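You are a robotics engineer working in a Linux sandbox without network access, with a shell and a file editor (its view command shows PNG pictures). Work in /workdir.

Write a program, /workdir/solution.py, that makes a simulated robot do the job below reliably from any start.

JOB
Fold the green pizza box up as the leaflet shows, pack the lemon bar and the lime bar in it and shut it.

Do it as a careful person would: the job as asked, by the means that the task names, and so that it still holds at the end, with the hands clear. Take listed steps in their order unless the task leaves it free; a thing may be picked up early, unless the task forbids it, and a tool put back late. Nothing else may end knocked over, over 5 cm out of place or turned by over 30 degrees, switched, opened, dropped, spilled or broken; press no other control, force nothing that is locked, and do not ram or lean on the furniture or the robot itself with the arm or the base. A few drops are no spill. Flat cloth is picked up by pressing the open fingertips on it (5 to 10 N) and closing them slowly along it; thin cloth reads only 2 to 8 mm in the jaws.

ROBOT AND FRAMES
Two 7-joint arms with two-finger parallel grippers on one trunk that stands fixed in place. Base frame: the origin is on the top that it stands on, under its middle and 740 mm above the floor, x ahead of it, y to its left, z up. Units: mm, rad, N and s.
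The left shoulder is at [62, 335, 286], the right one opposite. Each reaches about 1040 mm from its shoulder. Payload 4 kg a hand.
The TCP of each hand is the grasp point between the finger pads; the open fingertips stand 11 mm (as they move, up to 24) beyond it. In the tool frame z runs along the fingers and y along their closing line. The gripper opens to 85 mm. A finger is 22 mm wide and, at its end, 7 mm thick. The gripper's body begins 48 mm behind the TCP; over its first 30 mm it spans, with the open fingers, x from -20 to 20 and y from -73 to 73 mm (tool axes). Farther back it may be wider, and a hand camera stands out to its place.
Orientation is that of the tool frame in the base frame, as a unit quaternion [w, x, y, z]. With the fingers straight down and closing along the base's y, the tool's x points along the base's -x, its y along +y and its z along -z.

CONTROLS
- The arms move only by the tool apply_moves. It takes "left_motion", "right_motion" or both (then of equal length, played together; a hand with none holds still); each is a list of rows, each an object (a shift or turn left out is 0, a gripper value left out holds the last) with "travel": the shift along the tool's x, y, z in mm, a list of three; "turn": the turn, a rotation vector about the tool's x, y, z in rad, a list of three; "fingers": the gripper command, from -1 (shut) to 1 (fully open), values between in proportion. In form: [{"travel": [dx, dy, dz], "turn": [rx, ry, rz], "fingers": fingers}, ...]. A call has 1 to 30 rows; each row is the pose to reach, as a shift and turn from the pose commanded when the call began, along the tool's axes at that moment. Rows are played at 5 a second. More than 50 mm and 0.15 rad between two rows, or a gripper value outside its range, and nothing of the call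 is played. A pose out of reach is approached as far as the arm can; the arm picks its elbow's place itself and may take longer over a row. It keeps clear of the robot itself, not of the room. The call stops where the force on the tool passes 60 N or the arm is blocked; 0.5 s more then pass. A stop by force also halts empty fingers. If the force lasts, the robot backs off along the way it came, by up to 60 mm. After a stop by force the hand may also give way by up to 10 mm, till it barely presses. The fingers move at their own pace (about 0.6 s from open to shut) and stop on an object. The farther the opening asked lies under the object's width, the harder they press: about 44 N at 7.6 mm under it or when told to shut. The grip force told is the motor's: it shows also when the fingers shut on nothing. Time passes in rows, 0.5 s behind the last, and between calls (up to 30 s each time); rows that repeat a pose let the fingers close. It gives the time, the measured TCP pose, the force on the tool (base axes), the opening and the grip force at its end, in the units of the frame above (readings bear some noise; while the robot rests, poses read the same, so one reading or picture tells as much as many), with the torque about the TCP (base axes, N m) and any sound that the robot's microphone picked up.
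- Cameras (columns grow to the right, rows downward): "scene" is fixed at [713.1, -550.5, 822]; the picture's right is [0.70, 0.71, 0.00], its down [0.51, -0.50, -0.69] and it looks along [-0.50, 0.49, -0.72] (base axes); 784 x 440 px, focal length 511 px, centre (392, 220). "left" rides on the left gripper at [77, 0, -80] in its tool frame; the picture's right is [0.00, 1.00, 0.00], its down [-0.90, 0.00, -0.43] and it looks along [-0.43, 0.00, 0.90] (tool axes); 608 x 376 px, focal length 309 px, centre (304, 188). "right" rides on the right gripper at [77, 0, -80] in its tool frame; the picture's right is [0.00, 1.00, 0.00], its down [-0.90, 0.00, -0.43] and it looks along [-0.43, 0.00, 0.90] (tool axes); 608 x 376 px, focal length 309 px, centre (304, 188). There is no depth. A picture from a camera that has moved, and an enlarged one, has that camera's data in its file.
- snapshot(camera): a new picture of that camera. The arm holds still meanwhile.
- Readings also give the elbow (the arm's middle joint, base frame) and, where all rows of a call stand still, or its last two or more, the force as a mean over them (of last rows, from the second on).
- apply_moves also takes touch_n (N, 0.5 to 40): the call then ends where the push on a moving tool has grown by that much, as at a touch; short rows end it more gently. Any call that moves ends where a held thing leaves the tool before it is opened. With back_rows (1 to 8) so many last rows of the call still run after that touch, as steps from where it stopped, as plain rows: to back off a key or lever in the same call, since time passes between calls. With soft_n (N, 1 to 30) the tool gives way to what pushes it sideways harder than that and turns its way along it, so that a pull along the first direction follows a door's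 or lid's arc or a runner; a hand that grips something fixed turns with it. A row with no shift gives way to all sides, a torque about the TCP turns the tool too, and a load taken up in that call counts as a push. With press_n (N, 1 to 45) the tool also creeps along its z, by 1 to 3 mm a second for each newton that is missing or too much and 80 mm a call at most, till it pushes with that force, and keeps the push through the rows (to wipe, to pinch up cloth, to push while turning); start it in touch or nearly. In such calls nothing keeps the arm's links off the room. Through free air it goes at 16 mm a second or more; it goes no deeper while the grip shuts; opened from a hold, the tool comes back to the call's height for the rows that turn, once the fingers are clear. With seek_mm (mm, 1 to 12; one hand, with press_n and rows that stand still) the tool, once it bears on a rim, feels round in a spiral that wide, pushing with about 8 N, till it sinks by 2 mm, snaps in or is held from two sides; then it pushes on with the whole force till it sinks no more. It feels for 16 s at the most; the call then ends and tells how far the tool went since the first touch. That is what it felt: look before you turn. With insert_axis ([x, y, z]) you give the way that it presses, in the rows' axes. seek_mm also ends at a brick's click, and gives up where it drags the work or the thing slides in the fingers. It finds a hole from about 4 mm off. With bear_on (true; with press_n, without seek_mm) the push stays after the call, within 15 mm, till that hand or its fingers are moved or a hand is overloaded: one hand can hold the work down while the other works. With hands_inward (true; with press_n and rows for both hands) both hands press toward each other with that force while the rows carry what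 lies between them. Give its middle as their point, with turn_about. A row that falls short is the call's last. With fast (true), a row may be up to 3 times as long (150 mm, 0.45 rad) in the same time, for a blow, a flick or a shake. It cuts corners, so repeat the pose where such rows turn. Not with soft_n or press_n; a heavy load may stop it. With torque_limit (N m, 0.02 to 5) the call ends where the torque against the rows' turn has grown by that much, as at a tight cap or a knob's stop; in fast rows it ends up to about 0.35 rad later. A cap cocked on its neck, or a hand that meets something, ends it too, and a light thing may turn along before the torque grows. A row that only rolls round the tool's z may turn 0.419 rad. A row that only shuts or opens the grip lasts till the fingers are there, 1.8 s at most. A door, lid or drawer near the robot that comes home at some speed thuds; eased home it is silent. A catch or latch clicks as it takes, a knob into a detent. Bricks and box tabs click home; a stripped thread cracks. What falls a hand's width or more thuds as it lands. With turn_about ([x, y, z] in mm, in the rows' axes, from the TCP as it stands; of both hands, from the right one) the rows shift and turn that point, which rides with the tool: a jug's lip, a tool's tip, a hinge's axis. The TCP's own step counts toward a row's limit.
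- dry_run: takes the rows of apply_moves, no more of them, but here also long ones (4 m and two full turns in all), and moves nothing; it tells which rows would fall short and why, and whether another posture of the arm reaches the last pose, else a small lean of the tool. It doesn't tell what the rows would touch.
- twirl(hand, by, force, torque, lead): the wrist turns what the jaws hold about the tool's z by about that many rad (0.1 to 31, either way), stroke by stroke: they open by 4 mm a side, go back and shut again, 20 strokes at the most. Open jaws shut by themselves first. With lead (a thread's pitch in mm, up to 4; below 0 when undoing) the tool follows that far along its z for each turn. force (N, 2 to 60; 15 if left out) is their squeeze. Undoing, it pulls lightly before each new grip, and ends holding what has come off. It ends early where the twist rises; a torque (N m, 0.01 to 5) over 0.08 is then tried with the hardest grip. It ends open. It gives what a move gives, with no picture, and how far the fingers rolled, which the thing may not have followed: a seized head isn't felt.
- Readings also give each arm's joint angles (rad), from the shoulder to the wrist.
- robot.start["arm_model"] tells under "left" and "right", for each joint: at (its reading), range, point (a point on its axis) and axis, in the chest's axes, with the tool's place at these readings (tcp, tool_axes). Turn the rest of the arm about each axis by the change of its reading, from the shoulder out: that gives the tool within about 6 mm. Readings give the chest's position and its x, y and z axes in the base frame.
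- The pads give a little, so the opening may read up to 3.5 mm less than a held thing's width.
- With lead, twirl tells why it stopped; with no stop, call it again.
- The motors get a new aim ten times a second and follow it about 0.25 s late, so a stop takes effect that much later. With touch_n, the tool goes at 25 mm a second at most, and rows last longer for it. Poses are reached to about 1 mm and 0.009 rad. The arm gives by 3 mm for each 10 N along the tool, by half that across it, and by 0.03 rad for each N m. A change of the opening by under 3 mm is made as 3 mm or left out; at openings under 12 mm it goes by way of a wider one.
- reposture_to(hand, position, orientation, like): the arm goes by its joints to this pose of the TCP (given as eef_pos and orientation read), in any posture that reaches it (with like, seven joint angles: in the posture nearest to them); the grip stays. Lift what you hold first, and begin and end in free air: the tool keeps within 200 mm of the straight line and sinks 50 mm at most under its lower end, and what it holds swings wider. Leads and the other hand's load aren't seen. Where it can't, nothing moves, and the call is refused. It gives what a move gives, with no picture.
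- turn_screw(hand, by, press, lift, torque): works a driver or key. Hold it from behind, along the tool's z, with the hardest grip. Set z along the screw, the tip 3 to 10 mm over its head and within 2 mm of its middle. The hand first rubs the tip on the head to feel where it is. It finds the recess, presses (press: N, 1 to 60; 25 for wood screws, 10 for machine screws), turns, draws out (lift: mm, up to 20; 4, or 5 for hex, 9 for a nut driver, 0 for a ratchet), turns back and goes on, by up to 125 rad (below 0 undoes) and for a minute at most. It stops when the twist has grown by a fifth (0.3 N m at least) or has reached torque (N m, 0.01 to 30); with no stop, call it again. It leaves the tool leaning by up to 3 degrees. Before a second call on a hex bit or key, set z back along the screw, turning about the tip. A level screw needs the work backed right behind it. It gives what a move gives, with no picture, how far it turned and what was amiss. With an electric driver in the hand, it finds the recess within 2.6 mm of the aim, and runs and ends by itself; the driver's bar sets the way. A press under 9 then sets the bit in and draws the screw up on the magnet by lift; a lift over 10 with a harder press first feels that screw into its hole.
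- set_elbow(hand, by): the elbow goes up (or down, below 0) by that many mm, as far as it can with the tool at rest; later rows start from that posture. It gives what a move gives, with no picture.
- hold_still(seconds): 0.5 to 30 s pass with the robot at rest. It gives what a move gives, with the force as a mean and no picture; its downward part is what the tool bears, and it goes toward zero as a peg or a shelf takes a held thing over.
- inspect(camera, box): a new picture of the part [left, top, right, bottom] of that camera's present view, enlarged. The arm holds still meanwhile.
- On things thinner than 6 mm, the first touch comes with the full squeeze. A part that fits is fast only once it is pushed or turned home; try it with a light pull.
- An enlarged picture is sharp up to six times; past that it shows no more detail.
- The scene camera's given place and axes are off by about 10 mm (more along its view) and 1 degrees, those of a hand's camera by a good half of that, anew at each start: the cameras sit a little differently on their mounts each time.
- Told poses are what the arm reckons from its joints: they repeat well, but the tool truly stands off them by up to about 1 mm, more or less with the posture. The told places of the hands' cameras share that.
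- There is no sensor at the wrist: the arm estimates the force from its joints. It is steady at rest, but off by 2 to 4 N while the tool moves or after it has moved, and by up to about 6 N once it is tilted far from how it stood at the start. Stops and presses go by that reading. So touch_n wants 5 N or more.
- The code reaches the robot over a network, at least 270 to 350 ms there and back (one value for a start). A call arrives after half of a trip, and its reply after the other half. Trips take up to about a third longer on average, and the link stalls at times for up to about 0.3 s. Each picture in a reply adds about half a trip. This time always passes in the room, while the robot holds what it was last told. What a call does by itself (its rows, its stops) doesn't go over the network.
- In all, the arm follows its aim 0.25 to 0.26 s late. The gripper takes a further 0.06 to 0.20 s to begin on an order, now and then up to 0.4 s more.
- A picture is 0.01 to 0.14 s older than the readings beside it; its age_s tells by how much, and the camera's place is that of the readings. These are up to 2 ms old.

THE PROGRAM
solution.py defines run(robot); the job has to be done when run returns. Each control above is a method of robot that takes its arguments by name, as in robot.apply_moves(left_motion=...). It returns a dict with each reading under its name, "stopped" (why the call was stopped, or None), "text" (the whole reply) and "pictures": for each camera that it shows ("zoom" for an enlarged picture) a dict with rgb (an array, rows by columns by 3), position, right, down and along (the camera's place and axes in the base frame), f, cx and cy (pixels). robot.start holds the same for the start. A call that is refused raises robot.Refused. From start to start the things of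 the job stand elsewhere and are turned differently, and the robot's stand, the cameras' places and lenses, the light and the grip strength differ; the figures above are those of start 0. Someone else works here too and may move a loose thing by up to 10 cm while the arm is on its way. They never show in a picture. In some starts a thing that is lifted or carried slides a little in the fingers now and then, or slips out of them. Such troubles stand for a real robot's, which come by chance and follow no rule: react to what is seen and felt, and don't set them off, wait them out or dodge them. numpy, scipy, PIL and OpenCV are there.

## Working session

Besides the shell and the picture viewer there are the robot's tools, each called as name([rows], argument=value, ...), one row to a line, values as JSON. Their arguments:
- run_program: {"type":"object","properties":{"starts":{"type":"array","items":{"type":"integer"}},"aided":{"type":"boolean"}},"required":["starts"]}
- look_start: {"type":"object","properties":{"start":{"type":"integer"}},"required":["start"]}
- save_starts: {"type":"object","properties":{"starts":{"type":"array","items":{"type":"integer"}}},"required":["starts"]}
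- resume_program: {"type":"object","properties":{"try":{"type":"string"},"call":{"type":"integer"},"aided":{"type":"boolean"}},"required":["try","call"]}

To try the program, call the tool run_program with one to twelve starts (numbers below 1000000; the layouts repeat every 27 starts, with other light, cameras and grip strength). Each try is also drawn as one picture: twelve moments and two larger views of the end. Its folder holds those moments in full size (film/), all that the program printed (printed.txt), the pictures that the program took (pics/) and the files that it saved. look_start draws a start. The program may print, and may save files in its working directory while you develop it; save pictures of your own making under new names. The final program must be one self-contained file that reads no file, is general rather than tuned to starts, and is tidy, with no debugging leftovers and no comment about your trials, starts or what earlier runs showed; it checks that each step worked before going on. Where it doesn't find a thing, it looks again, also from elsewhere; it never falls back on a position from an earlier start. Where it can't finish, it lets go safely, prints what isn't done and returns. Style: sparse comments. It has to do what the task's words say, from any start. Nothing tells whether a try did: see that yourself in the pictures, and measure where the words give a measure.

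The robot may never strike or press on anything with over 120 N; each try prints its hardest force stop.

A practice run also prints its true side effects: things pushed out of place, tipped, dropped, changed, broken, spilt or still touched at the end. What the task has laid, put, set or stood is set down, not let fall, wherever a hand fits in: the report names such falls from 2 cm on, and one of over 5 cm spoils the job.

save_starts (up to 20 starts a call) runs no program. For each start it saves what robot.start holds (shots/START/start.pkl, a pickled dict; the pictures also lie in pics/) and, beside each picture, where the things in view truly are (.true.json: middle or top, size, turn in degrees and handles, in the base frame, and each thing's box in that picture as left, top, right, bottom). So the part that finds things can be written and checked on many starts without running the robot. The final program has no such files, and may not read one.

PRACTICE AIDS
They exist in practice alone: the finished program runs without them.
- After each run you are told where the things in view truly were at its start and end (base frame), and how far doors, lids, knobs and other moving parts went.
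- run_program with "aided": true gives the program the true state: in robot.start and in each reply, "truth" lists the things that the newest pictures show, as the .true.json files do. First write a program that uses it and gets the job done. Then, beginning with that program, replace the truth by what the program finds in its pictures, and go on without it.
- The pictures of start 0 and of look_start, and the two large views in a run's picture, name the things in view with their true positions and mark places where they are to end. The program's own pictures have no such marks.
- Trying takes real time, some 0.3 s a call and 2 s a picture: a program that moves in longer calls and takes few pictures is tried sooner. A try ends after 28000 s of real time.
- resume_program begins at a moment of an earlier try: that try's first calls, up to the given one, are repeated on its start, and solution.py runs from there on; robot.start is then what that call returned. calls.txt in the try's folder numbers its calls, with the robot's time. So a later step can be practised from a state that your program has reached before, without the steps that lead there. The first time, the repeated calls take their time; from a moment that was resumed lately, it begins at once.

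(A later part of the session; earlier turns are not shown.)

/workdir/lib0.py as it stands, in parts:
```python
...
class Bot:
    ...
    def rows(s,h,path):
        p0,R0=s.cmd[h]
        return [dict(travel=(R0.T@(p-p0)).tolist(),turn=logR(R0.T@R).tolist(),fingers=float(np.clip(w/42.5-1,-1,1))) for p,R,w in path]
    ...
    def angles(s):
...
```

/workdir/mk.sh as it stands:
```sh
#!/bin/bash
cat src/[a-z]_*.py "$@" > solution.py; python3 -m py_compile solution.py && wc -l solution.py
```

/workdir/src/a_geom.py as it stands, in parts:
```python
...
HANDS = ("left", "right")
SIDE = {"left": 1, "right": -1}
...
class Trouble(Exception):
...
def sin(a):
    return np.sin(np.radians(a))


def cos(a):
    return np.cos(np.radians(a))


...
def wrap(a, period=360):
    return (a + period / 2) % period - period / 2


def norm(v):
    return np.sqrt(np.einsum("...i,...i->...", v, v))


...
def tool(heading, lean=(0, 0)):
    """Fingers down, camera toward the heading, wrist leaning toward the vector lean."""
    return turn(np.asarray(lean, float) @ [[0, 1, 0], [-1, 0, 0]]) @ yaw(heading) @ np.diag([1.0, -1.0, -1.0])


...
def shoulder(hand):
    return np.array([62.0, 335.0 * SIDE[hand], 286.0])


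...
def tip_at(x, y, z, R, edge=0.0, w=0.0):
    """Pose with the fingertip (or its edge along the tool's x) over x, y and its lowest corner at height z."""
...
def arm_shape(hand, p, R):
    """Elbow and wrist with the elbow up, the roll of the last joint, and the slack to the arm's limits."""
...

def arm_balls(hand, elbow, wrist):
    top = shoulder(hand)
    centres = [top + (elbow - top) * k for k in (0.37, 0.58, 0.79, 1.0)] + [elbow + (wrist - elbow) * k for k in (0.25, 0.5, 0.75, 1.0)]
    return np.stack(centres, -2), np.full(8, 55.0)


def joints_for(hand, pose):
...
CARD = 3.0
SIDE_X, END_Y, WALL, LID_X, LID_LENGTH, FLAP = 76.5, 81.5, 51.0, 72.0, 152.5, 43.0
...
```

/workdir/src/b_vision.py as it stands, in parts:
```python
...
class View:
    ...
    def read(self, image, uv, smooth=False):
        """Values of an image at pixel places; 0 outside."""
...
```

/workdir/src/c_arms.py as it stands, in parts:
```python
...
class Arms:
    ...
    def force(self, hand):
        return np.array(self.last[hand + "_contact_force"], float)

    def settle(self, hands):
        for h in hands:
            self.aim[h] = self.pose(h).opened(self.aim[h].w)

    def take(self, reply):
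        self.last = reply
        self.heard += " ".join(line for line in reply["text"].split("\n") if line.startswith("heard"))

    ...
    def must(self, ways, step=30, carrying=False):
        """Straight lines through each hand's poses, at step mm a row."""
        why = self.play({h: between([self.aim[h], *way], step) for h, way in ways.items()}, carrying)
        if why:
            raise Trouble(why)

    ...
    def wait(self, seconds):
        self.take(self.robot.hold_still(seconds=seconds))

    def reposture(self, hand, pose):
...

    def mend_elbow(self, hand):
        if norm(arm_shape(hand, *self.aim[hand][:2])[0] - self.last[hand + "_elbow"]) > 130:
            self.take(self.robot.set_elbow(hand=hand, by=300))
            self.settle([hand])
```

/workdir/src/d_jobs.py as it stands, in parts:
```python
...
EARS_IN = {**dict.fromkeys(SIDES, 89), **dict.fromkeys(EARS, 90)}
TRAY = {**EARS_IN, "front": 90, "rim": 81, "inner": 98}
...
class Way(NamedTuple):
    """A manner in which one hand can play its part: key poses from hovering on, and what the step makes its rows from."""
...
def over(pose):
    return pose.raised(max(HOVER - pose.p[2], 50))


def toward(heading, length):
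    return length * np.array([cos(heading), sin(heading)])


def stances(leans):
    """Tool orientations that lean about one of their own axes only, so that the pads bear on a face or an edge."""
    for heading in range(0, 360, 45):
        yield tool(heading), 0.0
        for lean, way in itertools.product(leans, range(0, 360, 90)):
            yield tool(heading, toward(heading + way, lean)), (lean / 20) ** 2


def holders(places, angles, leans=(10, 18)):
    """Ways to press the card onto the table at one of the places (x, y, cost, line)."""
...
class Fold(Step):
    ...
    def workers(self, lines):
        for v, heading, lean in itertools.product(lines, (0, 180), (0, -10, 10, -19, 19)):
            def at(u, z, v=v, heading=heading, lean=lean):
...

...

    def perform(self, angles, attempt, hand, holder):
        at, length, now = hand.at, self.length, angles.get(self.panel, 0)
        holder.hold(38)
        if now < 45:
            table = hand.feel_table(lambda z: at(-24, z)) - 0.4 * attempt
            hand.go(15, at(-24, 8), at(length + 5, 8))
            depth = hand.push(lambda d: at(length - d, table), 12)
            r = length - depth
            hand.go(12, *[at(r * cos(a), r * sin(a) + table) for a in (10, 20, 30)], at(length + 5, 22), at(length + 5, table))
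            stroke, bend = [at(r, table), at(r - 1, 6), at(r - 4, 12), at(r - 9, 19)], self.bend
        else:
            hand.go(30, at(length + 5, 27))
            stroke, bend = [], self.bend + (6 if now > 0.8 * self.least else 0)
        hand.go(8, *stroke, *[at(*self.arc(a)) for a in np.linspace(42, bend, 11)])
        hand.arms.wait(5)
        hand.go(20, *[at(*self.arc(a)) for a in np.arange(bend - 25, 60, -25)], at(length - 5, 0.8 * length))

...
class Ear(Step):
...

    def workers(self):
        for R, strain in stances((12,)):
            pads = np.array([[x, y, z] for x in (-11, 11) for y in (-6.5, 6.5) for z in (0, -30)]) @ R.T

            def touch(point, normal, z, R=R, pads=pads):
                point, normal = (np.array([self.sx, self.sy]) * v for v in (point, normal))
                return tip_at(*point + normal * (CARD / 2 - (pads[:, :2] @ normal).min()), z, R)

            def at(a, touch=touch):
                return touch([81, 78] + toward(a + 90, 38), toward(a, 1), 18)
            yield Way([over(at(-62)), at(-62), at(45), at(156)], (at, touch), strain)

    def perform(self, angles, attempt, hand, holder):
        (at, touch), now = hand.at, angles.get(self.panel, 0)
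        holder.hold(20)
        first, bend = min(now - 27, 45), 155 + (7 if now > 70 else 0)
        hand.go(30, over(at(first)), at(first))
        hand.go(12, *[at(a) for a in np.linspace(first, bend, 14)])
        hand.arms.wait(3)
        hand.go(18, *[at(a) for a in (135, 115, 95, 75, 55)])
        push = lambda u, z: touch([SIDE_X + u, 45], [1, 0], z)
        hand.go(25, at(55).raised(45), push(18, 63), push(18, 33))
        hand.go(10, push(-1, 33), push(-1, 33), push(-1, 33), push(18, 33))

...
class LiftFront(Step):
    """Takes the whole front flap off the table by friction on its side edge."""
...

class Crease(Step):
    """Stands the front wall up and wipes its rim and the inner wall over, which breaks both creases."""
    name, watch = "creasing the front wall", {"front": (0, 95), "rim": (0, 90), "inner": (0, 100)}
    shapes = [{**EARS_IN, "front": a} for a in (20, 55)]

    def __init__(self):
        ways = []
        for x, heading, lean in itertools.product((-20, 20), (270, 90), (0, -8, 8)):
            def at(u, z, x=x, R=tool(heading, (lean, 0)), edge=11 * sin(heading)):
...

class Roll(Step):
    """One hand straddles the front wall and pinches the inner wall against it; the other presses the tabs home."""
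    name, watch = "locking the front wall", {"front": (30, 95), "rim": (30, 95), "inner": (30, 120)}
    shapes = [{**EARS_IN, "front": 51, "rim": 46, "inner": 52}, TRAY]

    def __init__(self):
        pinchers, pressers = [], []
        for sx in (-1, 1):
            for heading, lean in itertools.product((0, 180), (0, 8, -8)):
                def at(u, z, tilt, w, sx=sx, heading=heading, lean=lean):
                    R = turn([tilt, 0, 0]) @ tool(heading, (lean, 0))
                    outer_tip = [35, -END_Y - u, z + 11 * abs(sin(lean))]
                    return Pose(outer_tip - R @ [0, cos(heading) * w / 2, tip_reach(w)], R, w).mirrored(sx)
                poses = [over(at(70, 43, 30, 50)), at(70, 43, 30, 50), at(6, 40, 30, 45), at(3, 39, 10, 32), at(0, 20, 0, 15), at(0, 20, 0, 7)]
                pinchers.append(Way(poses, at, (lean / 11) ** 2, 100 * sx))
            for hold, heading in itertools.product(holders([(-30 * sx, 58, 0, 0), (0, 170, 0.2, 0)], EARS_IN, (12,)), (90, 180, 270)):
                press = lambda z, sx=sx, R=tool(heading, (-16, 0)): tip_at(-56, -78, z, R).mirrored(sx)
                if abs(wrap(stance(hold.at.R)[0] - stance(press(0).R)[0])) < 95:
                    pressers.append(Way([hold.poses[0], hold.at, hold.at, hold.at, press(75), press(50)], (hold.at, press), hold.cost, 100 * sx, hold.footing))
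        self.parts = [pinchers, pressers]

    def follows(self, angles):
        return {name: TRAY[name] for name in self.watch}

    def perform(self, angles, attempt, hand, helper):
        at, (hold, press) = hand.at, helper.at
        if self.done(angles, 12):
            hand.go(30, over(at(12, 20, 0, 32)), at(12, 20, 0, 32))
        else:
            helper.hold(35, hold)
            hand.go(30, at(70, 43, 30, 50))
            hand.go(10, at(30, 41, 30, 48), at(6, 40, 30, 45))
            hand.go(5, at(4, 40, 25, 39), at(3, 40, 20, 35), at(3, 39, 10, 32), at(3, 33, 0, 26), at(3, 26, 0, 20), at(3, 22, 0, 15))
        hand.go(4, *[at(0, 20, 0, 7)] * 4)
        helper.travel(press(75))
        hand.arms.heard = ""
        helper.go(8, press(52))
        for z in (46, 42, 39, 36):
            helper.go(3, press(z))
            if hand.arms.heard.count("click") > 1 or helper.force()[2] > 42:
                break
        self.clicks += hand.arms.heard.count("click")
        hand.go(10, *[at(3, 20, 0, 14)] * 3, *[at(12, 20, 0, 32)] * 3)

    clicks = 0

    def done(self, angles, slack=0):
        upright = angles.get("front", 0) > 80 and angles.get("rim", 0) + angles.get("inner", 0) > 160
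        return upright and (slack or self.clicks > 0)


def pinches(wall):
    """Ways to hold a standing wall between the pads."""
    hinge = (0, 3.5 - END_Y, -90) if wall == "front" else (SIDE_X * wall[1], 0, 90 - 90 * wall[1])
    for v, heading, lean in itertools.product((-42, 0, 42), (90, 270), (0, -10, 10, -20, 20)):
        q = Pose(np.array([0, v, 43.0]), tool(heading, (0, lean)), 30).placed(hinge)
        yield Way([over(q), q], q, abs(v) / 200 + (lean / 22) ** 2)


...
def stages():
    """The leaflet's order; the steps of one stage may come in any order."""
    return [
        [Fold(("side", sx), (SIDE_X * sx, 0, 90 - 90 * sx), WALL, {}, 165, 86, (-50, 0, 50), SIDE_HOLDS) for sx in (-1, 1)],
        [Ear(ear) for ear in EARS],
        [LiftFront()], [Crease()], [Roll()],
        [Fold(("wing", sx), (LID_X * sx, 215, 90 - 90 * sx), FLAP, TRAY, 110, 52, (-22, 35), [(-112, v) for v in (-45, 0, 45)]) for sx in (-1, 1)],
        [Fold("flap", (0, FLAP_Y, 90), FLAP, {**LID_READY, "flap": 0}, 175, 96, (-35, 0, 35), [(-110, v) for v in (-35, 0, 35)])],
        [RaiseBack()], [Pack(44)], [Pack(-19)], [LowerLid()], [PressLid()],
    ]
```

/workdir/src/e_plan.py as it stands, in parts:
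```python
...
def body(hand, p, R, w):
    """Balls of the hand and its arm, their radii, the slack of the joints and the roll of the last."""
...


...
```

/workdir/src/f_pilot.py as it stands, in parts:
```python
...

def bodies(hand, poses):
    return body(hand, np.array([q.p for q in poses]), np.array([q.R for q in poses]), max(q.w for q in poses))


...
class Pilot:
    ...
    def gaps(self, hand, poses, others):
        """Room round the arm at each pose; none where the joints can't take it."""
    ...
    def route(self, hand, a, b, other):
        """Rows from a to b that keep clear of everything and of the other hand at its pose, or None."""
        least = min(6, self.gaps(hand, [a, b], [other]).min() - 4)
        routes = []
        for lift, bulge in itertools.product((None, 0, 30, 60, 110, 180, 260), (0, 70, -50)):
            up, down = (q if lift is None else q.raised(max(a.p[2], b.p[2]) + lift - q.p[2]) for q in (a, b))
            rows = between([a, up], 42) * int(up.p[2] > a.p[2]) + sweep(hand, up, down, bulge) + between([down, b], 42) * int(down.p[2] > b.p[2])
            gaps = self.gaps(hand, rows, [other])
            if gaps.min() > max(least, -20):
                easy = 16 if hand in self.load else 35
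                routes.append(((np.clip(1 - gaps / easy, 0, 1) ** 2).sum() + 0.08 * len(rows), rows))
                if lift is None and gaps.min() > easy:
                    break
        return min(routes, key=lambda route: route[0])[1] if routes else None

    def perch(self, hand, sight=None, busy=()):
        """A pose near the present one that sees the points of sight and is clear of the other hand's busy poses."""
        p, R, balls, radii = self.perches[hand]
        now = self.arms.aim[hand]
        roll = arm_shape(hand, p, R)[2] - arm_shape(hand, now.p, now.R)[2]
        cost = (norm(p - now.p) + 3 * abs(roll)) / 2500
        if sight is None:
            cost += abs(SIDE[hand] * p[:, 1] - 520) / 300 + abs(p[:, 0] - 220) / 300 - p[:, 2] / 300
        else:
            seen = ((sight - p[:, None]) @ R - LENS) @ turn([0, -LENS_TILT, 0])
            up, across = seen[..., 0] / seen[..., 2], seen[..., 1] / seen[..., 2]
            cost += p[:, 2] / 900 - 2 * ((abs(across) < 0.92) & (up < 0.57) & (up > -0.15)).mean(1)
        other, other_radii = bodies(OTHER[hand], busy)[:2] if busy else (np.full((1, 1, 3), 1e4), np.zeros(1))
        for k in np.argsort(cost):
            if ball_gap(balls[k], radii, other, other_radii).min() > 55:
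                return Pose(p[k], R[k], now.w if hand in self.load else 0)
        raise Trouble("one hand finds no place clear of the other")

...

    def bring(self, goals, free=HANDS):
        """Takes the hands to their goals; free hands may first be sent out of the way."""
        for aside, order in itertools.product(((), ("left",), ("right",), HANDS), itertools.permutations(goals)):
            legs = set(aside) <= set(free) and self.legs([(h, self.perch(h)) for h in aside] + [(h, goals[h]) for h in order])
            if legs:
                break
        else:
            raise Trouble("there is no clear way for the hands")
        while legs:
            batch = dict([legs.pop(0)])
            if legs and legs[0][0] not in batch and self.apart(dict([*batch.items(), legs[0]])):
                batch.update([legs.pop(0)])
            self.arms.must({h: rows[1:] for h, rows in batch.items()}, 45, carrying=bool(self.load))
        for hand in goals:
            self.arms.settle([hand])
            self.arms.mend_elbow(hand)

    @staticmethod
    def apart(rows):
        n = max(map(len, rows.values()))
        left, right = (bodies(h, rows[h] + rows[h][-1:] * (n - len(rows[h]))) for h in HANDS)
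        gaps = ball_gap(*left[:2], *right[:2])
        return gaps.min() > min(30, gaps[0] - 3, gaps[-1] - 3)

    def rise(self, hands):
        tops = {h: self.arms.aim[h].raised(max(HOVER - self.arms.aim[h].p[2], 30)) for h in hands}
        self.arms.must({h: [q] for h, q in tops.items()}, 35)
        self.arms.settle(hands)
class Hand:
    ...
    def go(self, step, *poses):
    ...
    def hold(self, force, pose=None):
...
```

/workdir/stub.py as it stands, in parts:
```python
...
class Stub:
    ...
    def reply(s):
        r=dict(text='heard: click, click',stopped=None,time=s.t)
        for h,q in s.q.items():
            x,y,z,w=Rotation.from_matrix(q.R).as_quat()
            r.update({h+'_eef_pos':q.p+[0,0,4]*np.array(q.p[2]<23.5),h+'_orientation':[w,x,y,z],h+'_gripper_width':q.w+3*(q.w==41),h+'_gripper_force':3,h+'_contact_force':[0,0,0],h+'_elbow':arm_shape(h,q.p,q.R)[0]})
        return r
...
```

```bash
cd /workdir && cp src/d_jobs.py old_d_jobs.py.txt && python3 - <<'EOF'
import re
s=open('src/d_jobs.py').read()
s=s.replace("hand.go(15, at(-24, 8), at(length + 5, 8))","hand.go(15, at(-24, 8), at(length + 5, 8), at(length + 5, table))")
a=s.index("    def workers(self):\n        for R, strain in stances((12,)):"); b=s.index("    def perform(self, angles, attempt, hand, holder):\n        (at, touch)")
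s=s[:a]+'''    def workers(self):
        mirror = np.array([self.sx, self.sy])
        for R, strain in stances((12,)):
            tip, root = (np.array([[x, y, z] for x in (-11, 11) for y in (-half, half)]) @ R[:2].T * mirror for half, z in ((6.5, 0), (14, -34)))
            overhang = [(tip @ toward(a, 1)).min() - (root @ toward(a, 1)).min() for a in (15, 30, 45, 60)]

            def touch(point, normal, z, R=R, tip=tip, root=root):
                pads = np.r_[tip, tip - tip.mean(0) + 0.85 * root.mean(0)]
                return tip_at(*mirror * (point + normal * (CARD / 2 - (pads @ normal).min())), z, R)

            def at(a, touch=touch):
                return touch([81, 78] + toward(a + 90, np.interp(a, [-40, 0], [36, 46])), toward(a, 1), np.interp(a, [-10, 60], [15, 25]))
            yield Way([over(at(-62)), at(-62), at(45), at(156)], (at, touch), strain + np.mean(np.maximum(overhang, 0)) / 3)

'''+s[b:]
s=s.replace("holder.hold(20)","holder.hold(32)")
s=s.replace("touch([SIDE_X + u, 45], [1, 0], z)","touch([SIDE_X + u, 45], toward(0, 1), z)")
a=s.index("class Crease(Step):"); b=s.index("def pinches(wall):")
s=s[:a]+'''class Roll(Step):
    """Stands the front wall up, wipes its rim over and draws the inner wall down against the ears."""
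    name, watch = "rolling the front wall over", {"front": (0, 95), "rim": (0, 95), "inner": (0, 120)}
    shapes = [{**EARS_IN, "front": a} for a in (20, 55)]

    def __init__(self):
        ways = []
        for x, heading, lean in itertools.product((-20, 20), (270, 90), (0, -8, 8)):
            def at(u, z, x=x, R=tool(heading, (lean, 0)), edge=11 * sin(heading)):
                return tip_at(x, -END_Y - u, z, R, edge)
            ways.append(Way([over(at(115, 0)), at(115, 15), at(0, 80), at(-60, 45), at(-19, 28)], at, (lean / 10) ** 2))
        self.parts = [ways, list(holders([(x, y, 0, 0) for x in (-30, 30) for y in (58, 170)], EARS_IN))]

    def follows(self, angles):
        return {"front": 90, "rim": 74, "inner": 105}

    def perform(self, angles, attempt, hand, holder):
        at = hand.at
        holder.hold(35)
        hand.go(30, at(115, 15))
        if angles["front"] < 35:
            hand.go(10, *[at(108 * cos(a), 80 * sin(a)) for a in (18, 35, 45, 55, 65, 75, 85)], at(1.5, 80))
        else:
            hand.go(10, at(50, 15), at(20, 32), at(3, 40), at(1.5, 70))
        hand.go(6, *[at(-1.5 * cos(a) - 28 * sin(a), 52.5 + 28 * cos(a) - 1.5 * sin(a)) for a in range(15, 76, 15)], at(-56, 64))
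        hand.go(4, at(-54, 54), at(-44, 49), at(-37, 44), at(-31, 39), at(-26, 34), at(-22, 30), at(-19, 28))
        hand.arms.wait(3)
        hand.go(10, at(-42, 28), at(-60, 45))

    def done(self, angles):
        return angles["front"] > 80 and angles.get("rim", 0) + angles.get("inner", 0) > 160


class Lock(Step):
    """Presses on the rim till both tabs have clicked into their slots."""
    name, shapes = "locking the front wall", [TRAY]

    def __init__(self):
        presses = [(lambda x, z, R=R: tip_at(x, 5 - END_Y, z, R), strain) for R, strain in stances((10,)) if abs(R[1, 2]) < 0.01]
        self.parts = [[Way([over(at(0, 50)), at(-40, 50), at(40, 50)], at, strain) for at, strain in presses]]
        self.clicks = self.rounds = 0

    def follows(self, angles):
        return {name: TRAY[name] for name in Roll.watch}

    def perform(self, angles, attempt, hand):
        self.rounds = attempt + 1
        for x in (0, -40, 40):
            hand.go(30, hand.at(x, 64))
            for z in range(52, 36, -3):
                self.clicks = hand.arms.heard.count("click")
                if self.clicks > 1 or hand.force()[2] > 30:
                    break
                hand.go(4, hand.at(x, z))
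            hand.go(12, hand.at(x, 64))
            if self.clicks > 1:
                break

    def done(self, angles):
        return self.clicks > 1 or self.rounds > 1


'''+s[b:]
s=s.replace("[LiftFront()], [Crease()], [Roll()],","[LiftFront()], [Roll()], [Lock()],")
open('src/d_jobs.py','w').write(s)
EOF
cat dj.py | head -c 1500; cat o1.txt o2.txt | cut -c1-700 | head -c 9000
```

```text
exec(open('dv.py').read())
S=pickle.load(open(sorted(glob.glob(f'runs/{sys.argv[1]}'))[-1]+'/shots.pkl','rb'))
for s in S[4::int(sys.argv[2])]:
    o=f"{s['call']:3d}"
    for h in HANDS:
        q=rpose(s['last'],h); j=np.array(s['last'][h+'_joint angles']); m=joints_for(h,q)
        o+=f" | {norm(arm_shape(h,q.p,q.R)[0]-s['last'][h+'_elbow']):3.0f} q{np.round(np.degrees(j)).astype(int)} m{np.round(np.degrees(m[[0,1,6]])).astype(int)}"
    print(o)
The box is folded, holds both bars and is shut.
0 Fols-1 dragl[285, -66, 180] Fols1 Eare-1 Eare1 Eare-1 Eare1 Lif carry:lemon,r[290, 204, -70]>[280, 220, 30] Cre Rol dragl[270, 22, 180] Folw-1 Folw1 Folala Rai carry:lemon,r[280, 220, 30]>[270, -22, 180] carry:lime,r[47, 202, 36]>[270, 41, 360] Low Pre | robot 619s calls 206 slack 29 cpu 86
The box is folded, holds both bars and is shut.
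1 Fols-1 dragl[255, -88, 180] Fols1 Eare-1 Eare1 Eare-1 Eare1 Lif Cre Rol dragl[255, 22, 180] Folw-1 Folw1 Folala Rai carry:lemon,r[179, 212, -69]>[255, -22, 180] carry:lime,r[52, 190, -83]>[255, 41, 360] Low Pre | robot 589s calls 195 slack 20 cpu 72
Stopped: the lime bar is in the way
Not done: packing the bars, bringing the lid down, shutting the lid
3 Fols1 dragl[255, -110, 180] Fols-1 Eare-1 Eare1 Eare-1 Eare1 Lif Cre Rol dragl[255, 0, 180] Folw-1 Folw1 Folala Rai carry:lemon,r[237, 178, -75]>[255, -44, 180] !!the lime bar is in the way | robot 511s calls 171 slack 21 cpu 64
The box is folded, holds both bars and is shut.
4 Fols-1 dragl[255, -132, 180] Fols1 Eare-1 Eare1 Eare-1 Eare1 Lif Cre Rol dragl[255, -22, 180] Folw-1 Folw1 Folala Rai carry:lime,r[153, 139, -29]>[255, -66, 180] carry:lemon,r[210, 264, 71]>[255, -3, 180] Low Pre | robot 597s calls 196 slack 9 cpu 66
The box is folded, holds both bars and is shut.
6 Fols-1 dragl[255, -88, 180] Fols1 Eare-1 Eare1 Eare-1 Eare1 Lif Cre Rol dragl[255, 22, 180] Folw-1 Folw1 Folala Rai carry:lemon,r[156, 161, 46]>[255, -22, 180] carry:lime,r[26, 183, -38]>[255, 41, 180] Low Pre | robot 596s calls 196 slack 20 cpu 67
The box is folded, holds both bars and is shut.
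10 Fols1 Fols-1 Eare-1 Eare1 Eare-1 dragl[255, -66, 180] carry:lemon,r[152, 113, -37]>[180, 200, 30] dragl[255, -44, 180] Eare1 Lif Cre Rol Folw-1 Folw1 Folala Rai carry:lemon,r[180, 200, 30]>[255, -88, 180] carry:lime,r[21, 144, 45]>[255, -25, 180] Low Pre | robot 594s calls 199 slack 12 cpu 65
The box is folded, holds both bars and is shut.
41 carry:lime,r[235, 109, -18]>[280, 180, 90] Fols-1 dragl[255, -110, 180] Fols1 Eare-1 Eare1 Eare-1 Eare1 Lif Cre Rol dragl[255, 0, 180] Folw-1 Folw1 Folala Rai carry:lime,r[280, 180, 90]>[255, -44, 180] carry:lemon,r[172, 280, -79]>[255, 19, 180] Low Pre | robot 598s calls 201 slack 21 cpu 70
The box is folded, holds both bars and is shut.
24 Fols-1 Fols1 Eare-1 Eare1 Eare-1 dragl[255, -66, 180] carry:lemon,r[255, 112, -48]>[240, 220, 30] dragl[255, -44, 180] carry:lime,r[123, 125, 81]>[80, 120, 60] Eare1 Lif Cre Rol Folw-1 Folw1 Folala Rai carry:lime,r[80, 120, 60]>[255, -88, 180] carry:lemon,r[240, 220, 30]>[255, -25, 180] Low Pre | robot 635s calls 211 slack 28 cpu 74
Stopped: packing the bars does not work
Not done: packing the bars, bringing the lid down, shutting the lid
2 Fols1 dragr[150, 132, 12] Fols-1 Eare1 Eare-1 dragr[180, 0, 12] Eare-1 Eare1 Lif Cre Rol Folw-1 Folw1 dragl[225, 44, 0] Folala Rai carry:lemon,l[24, -195, -57]>[225, 88, 0] !!there is no clear way for the hands carry:lemon,l[24, -195, -57]>[225, 88, 0] !!there is no clear way for the hands carry:lemon,l[24, -195, -57]>[225, 88, 0] !!there is no clear way for the hands carry:lemon,l[24, -195, -57]>[225, 88, 0] !!there is no clear way for the hands carry:lemon,l[24, -195, -57]>[225, 88, 0] !!there is no clear way for the hands carry:lemon,l[24, -195, -57]>[225, 88, 0] !!there is no clear way for the hands !!packing the bars does not work | robot 544s calls 174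 slack 13 cpu 36
Stopped: the hands can't get at the box for turning an ear in
Not done: turning an ear in, lifting the front wall, creasing the front wall, locking the front wall, folding up a wing, folding up a flap, raising the back wall, packing the bars, bringing the lid down, shutting the lid
5 Fols1 dragr[90, 220, 12] Fols-1 dragr[60, 176, 0] Eare-1 dragr[60, 132, -12] Eare1 !!the hands can't get at the box for turning an ear in | robot 209s calls 66 slack 6 cpu 16
Stopped: there is no clear way for the hands
Not done: turning an ear in, lifting the front wall, creasing the front wall, locking the front wall, folding up a wing, folding up a flap, raising the back wall, packing the bars, bringing the lid down, shutting the lid
7 Fols-1 dragl[165, -132, 228] Fols1 Eare-1 Eare1 Eare-1 dragl[165, -66, 156] carry:lemon,r[105, 97, 1]>[-40, 160, 120] !!there is no clear way for the hands dragl[165, -66, 156] carry:lemon,r[105, 97, 1]>[-40, 160, 120] !!there is no clear way for the hands dragl[165, -66, 156] carry:lemon,r[105, 97, 1]>[-40, 160, 120] !!there is no clear way for the hands dragl[165, -66, 156] carry:lemon,r[105, 97, 1]>[-40, 160, 120] !!there is no clear way for the hands dragl[165, -66, 156] carry:lemon,r[105, 97, 1]>[-40, 160, 120] !!there is no clear way for the hands dragl[165, -66, 156] carry:lemon,r[105, 97, 1]>[-40, 160, 120] !!there is no clear way for the hands dragl[165, -66, 156] carry:lemon,r[10
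The box is folded, holds both bars and is shut.
15 Fols-1 dragl[195, 22, 12] Fols1 Eare-1 Eare1 Eare-1 Eare1 Lif Cre Rol dragl[165, -154, -12] Folw-1 Folw1 Folala Rai carry:lime,l[315, -207, 39]>[174, -111, 168] carry:lemon,l[19, -173, -89]>[161, -173, 168] Low Pre | robot 603s calls 197 slack -19 cpu 44
Stopped: the hands can't get at the box for turning an ear in
Not done: turning an ear in, lifting the front wall, creasing the front wall, locking the front wall, folding up a wing, folding up a flap, raising the back wall, packing the bars, bringing the lid down, shutting the lid
16 Fols1 dragr[75, 198, 0] Fols-1 Eare-1 dragr[60, 132, -12] Eare1 !!the hands can't get at the box for turning an ear in | robot 201s calls 63 slack 23 cpu 20
Stopped: there is no clear way for the hands
Not done: folding up a side, turning an ear in, lifting the front wall, creasing the front wall, locking the front wall, folding up a wing, folding up a flap, raising the back wall, packing the bars, bringing the lid down, shutting the lid
18 carry:lime,l[180, -254, 78]>[320, 460, 90] !!there is no clear way for the hands carry:lime,l[180, -254, 78]>[320, 460, 90] !!there is no clear way for the hands carry:lime,l[180, -254, 78]>[320, 460, 90] !!there is no clear way for the hands carry:lime,l[180, -254, 78]>[320, 460, 90] !!there is no clear way for the hands carry:lime,l[180, -254, 78]>[320, 460, 90] !!there is no clear way for the hands carry:lime,l[180, -254, 78]>[320, 460, 90] !!there is no clear way for the hands carry:lime,l[180, -254, 78]>[320, 460, 90] !!there is no clear way for the hands carry:lime,l[180, -254, 78]>[320, 460, 90] !!there is no clear way for the hands carry:lime,l[180, -254, 78]>[320, 460, 90] !!ther
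The box is folded, holds both bars and is shut.
47 Fols-1 dragl[255, -154, 180] Fols1 Eare-1 Eare1 Eare-1 Eare1 Lif carry:lemon,r[287, 125, 73]>[280, 180, 90] Cre Rol dragl[255, 0, 180] Folw-1 Folw1 Folala Rai carry:lemon,r[280, 180, 90]>[255, -44, 180] carry:lime,r[169, 141, 4]>[255, 19, 360] Low Pre | robot 608s calls 203 slack 16 cpu 72
The box is folded, holds both bars and is shut.
21 Fols-1 dragr[255, 88, 180] Fols1 Eare-1 Eare1 Eare-1 Eare1 Lif Cre Rol Folw-1 Folw1 Folala Rai carry:lemon,l[162, 530, 18]>[255, 44, 360] carry:lime,l[29, 650, -59]>[255, 107, 360] Low Pre | robot 549s calls 184 slack 15 cpu 63
Stopped: there is no clear way for the hands
Not done: shutting the lid
50 Fols1 dragl[180, 88, 0] Fols-1 Eare1 Eare-1 Eare1 dragr[255, 88, 0] Eare-1 Lif Cre Rol Folw-1 Folw1 Folala Rai carry:lime,l[141, -190, -93]>[255, 132, 0] carry:lemon,l[0, -166, 63]>[255, 69, 0] dragl[180, -110, 0] Low !!there is no clear way for the hands !!there is no clear way for the hands !!there is no clear way for the hands !!there is no clear way for the hands !!there is no clear way for the hands !!there is no clear way for the hands !!there is no clear way for the hands !!there is no clear way for the hands !!there is no clear way for the hands | robot 578s calls 194 slack 11 cpu 47
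```

```bash
cd /workdir && sed -i 's/pads = np.r_\[tip, tip - tip.mean(0) + 0.85 \* root.mean(0)\]/pads = np.r_[tip, tip + 0.85 * root.mean(0)]/' src/d_jobs.py && for r in 063_start38 063_start0 063_start41 063_start4; do echo $r; python3 dj.py $r 5 | cut -c1-170; done | head -c 9000; cat dv.py | head -c 2500
```

```text
063_start38
 20 |  43 q[ 73  36 -14  88  10  57  99] m[ 82  36 107] | 108 q[  9  28 -44 115  29  57 -78] m[ 42  21 -51]
 60 |  24 q[65 39 10 82 -8 60 37] m[60 39 30] |  65 q[-34 -26  -9 120  -4  85  14] m[-13 -26   1]
 96 |  23 q[74 32 -7 97 20 50 90] m[ 79  32 103] |  39 q[ 30  29 -14 103   9  50 -95] m[ 41  28 -88]
132 |  11 q[61 36  6 88 -4 57 48] m[59 36 44] |  52 q[-13 -17 -15 115  -4  81 -34] m[ 12 -16 -45]
163 |  16 q[ 69  20  -6 116   3  44  65] m[75 20 67] |  26 q[ 43  23  13 114 -15  54 -27] m[ 33  23 -41]
203 |  26 q[ 54  16 -13 123   6  41 116] m[ 66  16 121] |  66 q[ 21  20 -33 125  17  39 107] m[ 48  17 125]
236 |  33 q[ 43  22  17 127 -62  39  32] m[ 30  21 -23] |  56 q[ 25  17 -32 127  18  51 103] m[ 53  14 120]
272 | 132 q[ 89  34  52 100 -34  61 -18] m[ 56  27 -48] |  56 q[ 19  14 -38 126  18  55 105] m[ 52  11 121]
063_start0
 18 | 126 q[ 50  30 -49 118  52  34  35] m[86 21 82] | 105 q[ 14  26 -45 119  31  55 -67] m[ 49  19 -37]
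 66 |  96 q[ 62  29 -36 119  50  28  32] m[89 24 78] | 104 q[ 14  24 -48 122  31  53 -69] m[ 52  17 -39]
 96 |  31 q[ 38  25 -12 110  -2  38 -47] m[ 48  24 -48] |  22 q[ 59  12 -15 130   5  39 102] m[ 74  11 107]
143 |   2 q[46 33  1 92  0 54 43] m[47 34 41] |  18 q[ 55  14 -10 130  26  33  96] m[ 65  14 117]
179 | 213 q[175 -41 106 117  47  59  45] m[47 21 91] | 103 q[ 57  29  43 109 -25  51 -94] m[  28   25 -120]
202 | 341 q[172 -58  81 115  58  84  30] m[47 18 92] | 101 q[ 59  26  46 107 -22  56 -97] m[  28   22 -121]
063_start41
 19 |  98 q[  53  -20  -26  116   -9   83 -116] m[  96  -17 -135] |  56 q[ 55  34 -20  95  13  54 -98] m[ 69  32 -87]
 63 |  94 q[ 59  32 -34 109  35  40  37] m[83 27 68] |  27 q[ 55  20  15 117  -8  45  -6] m[ 44  20 -15]
 95 |  69 q[ 65  31 -25 101  16  51  84] m[83 29 98] |  23 q[ 43  11  21 133 -23  36  -5] m[ 26  11 -27]
136 |  61 q[ 64  32 -21 102  30  50  80] m[ 79  31 104] |  54 q[ 58  26  25 109 -14  48 -72] m[ 41  25 -88]
167 |  55 q[ 39  16 -34 127  13  41 100] m[ 68  13 114] |  51 q[ 24  17 -30 125  12  41 116] m[ 50  14 129]
216 | 212 q[  18   46  -67  101 -133  -65   82] m[ 58  28 -56] |  51 q[ 58  18 -27 126  37  42  66] m[80 16 98]
264 | 153 q[ -11   30  -60  133 -156  -10  114] m[ 35  17 -38] |  77 q[ 16  18 -43 128  25  52 106] m[ 53  13 130]
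063_start4
 19 |  42 q[ 72  25 -16 111  14  36  72] m[85 24 84] |  81 q[  6  20 -41 123  19  43 -50] m[ 40  15 -30]
 60 |  29 q[54 39 -9 81  7 60 26] m[60 39 30] |  14 q[ -4 -25  -1 120   0  85   3] m[  1 -26  -1]
 96 |  32 q[ 74  34 -10  94   6  41   6] m[81 34 11] |  40 q[ 19  22 -18 116  -1  53 -37] m[ 33  21 -35]
133 |  86 q[ 57  32 -30 105  37  48  83] m[ 79  29 114] |  34 q[  27   24  -14  110    8   46 -103] m[ 39  23 -96]
165 |   6 q[ 87  32   0  96   9  42 -37] m[ 88  33 -31] |  66 q[  5  23 -30 118   3  50 -48] m[ 29  19 -41]
208 |  46 q[ 53  36 -16  90  11  56  30] m[64 35 38] |  40 q[ 19  17  25 131 -11  52 -87] m[   0   16 -102]
import pickle,json,glob,time,sys
exec(''.join(open(f).read() for f in sorted(glob.glob('src/[a-z]_*.py'))))
np.set_printoptions(precision=2,suppress=True,linewidth=200)
def rpose(last,h):
    w,x,y,z=last[h+'_orientation']; return Pose(np.array(last[h+'_eef_pos'],float),Rotation.from_quat([x,y,z,w]).as_matrix(),min(85,last[h+'_gripper_width']))
def load(n):
    S=pickle.load(open(sorted(glob.glob(f'runs/06[12]_start{n}/survey.pkl'))[-1],'rb')); M={h:np.zeros(6) for h in HANDS}
    V=[View(s['pic'],M[s['hand']],robot_balls(s['last'],{h:rpose(s['last'],h) for h in HANDS})) for s in S]
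    T={}
    for s in S:
        for t in s['truth'] or []: T[t['name']]=t
    return V,M,T
def draw(v,spot,angles,reach=3,k=2):
    im=v.rgb.copy(); im*=min(3,110/im.mean()); im[v.open==0]*=.6; im=cv2.resize(im.clip(0,255).astype('u1'),None,fx=k,fy=k,interpolation=cv2.INTER_CUBIC)
    i,shift,uv,nrm,tried=edge_marks(v,spot,angles,reach); p=RIMS.posed(folded(angles))[0]
    for q in v.project(place(p[tried],spot)): cv2.circle(im,tuple(np.round((q+.5)*k).astype(int).tolist()),1,(255,0,0),-1)
    for q in uv: cv2.circle(im,tuple(np.round((q+.5)*k).astype(int).tolist()),1,(255,255,0),-1)
    return im
STARTS=[0,1,2,3,4,5,6,7,10,38,41,15,16,18,47,21,50,24]
```

```bash
cd /workdir && python3 - <<'EOF'
s=open('src/a_geom.py').read()
s=s.replace('''def arm_balls(hand, elbow, wrist):''','''def cramped(hand, p, R):
    """Whether the upper arm is upright or tipped back; on the way there the arm may twist into another posture."""
    elbow, wrist = (point[..., :2] - shoulder(hand)[:2] for point in arm_shape(hand, p, R)[:2])
    return (elbow * wrist).sum(-1) < 40 * norm(wrist)


def arm_balls(hand, elbow, wrist):''')
open('src/a_geom.py','w').write(s)
s=open('src/c_arms.py').read()
a=s.index("    def mend_elbow")
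s=s[:a]+'''    def twisted(self, hand):
        stray = wrap(np.degrees(self.last[hand + "_joint angles"] - joints_for(hand, self.aim[hand])))
        return abs(stray[2]) > 62 or abs(stray[4]) > 100

    def mend_elbow(self, hand):
        if norm(arm_shape(hand, *self.aim[hand][:2])[0] - self.last[hand + "_elbow"]) > 110:
            self.take(self.robot.set_elbow(hand=hand, by=300))
            self.settle([hand])
'''
open('src/c_arms.py','w').write(s)
s=open('src/f_pilot.py').read()
s=s.replace('''                routes.append(((np.clip(1 - gaps / easy, 0, 1) ** 2).sum() + 0.08 * len(rows), rows))
                if lift is None and gaps.min() > easy:''','''                tight = cramped(hand, *arrays(rows)[:2])
                routes.append(((np.clip(1 - gaps / easy, 0, 1) ** 2).sum() + 0.08 * len(rows) + 0.3 * tight.sum(), rows))
                if lift is None and gaps.min() > easy and not tight.any():''')
s=s.replace('''def bodies(hand, poses):
    return body(hand, np.array([q.p for q in poses]), np.array([q.R for q in poses]), max(q.w for q in poses))
''','''def arrays(poses):
    return np.array([q.p for q in poses]), np.array([q.R for q in poses]), max(q.w for q in poses)


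def bodies(hand, poses):
    return body(hand, *arrays(poses))
''')
s=s.replace('''        cost = (norm(p - now.p) + 3 * abs(roll)) / 2500
        if sight is None:
            cost += abs(SIDE[hand] * p[:, 1] - 520) / 300 + abs(p[:, 0] - 220) / 300 - p[:, 2] / 300''','''        cost = (norm(p - now.p) + 3 * abs(roll)) / 2500 + 0.8 * cramped(hand, p, R)
        if sight is None:
            cost += abs(SIDE[hand] * p[:, 1] - 520) / 300 + abs(p[:, 0] - 380) / 600 - p[:, 2] / 600''')
a=s.index("    def bring(self, goals, free=HANDS):"); b=s.index("    @staticmethod\n    def apart")
s=s[:a]+'''    def bring(self, goals, free=HANDS):
        """Takes the hands to their goals; free hands may be sent out of the way, or aside to be untwisted."""
        self.fly(goals, free)
        twisted = [h for h in goals if h in free and self.arms.twisted(h)]
        if twisted:
            self.fly({h: self.perch(h) for h in free}, free)
            for h in twisted:
                self.arms.reposture(h, self.arms.aim[h])
            self.fly(goals, free)

    def fly(self, goals, free):
        for aside, order in itertools.product(((), ("left",), ("right",), HANDS), itertools.permutations(goals)):
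            legs = set(aside) <= set(free) and self.legs([(h, self.perch(h)) for h in aside] + [(h, goals[h]) for h in order])
            if legs:
                break
        else:
            raise Trouble("there is no clear way for the hands")
        while legs:
            batch = dict([legs.pop(0)])
            if legs and legs[0][0] not in batch and self.apart(dict([*batch.items(), legs[0]])):
                batch.update([legs.pop(0)])
            self.arms.must({h: rows[1:] for h, rows in batch.items()}, 45, carrying=bool(self.load))
        for hand in goals:
            self.arms.settle([hand])
            self.arms.mend_elbow(hand)

'''+s[b:]
open('src/f_pilot.py','w').write(s)
s=open('stub.py').read()
s=s.replace("h+'_elbow':","h+'_joint angles':joints_for(h,q),h+'_elbow':")
open('stub.py','w').write(s)
EOF
./mk.sh t_aid.py && time python3 stub.py 38 | cut -c1-600
```

```text
1812 solution.py
The box is folded, holds both bars and is shut.
38 Fols-1 dragl[255, -88, 168] Fols1 Eare-1 Eare1 Eare-1 Eare1 carry:lemon,r[135, 115, 8]>[80, 120, 120] Lif Rol Loc dragl[255, 22, 180] Folw-1 Folw1 Folala Rai carry:lemon,r[80, 120, 120]>[255, -22, 180] carry:lime,r[158, 228, 43]>[255, 41, 180] Low Pre | robot 611s calls 198 slack -1 cpu 63
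real	1m4.003s
user	1m3.648s
sys	0m0.470s
```

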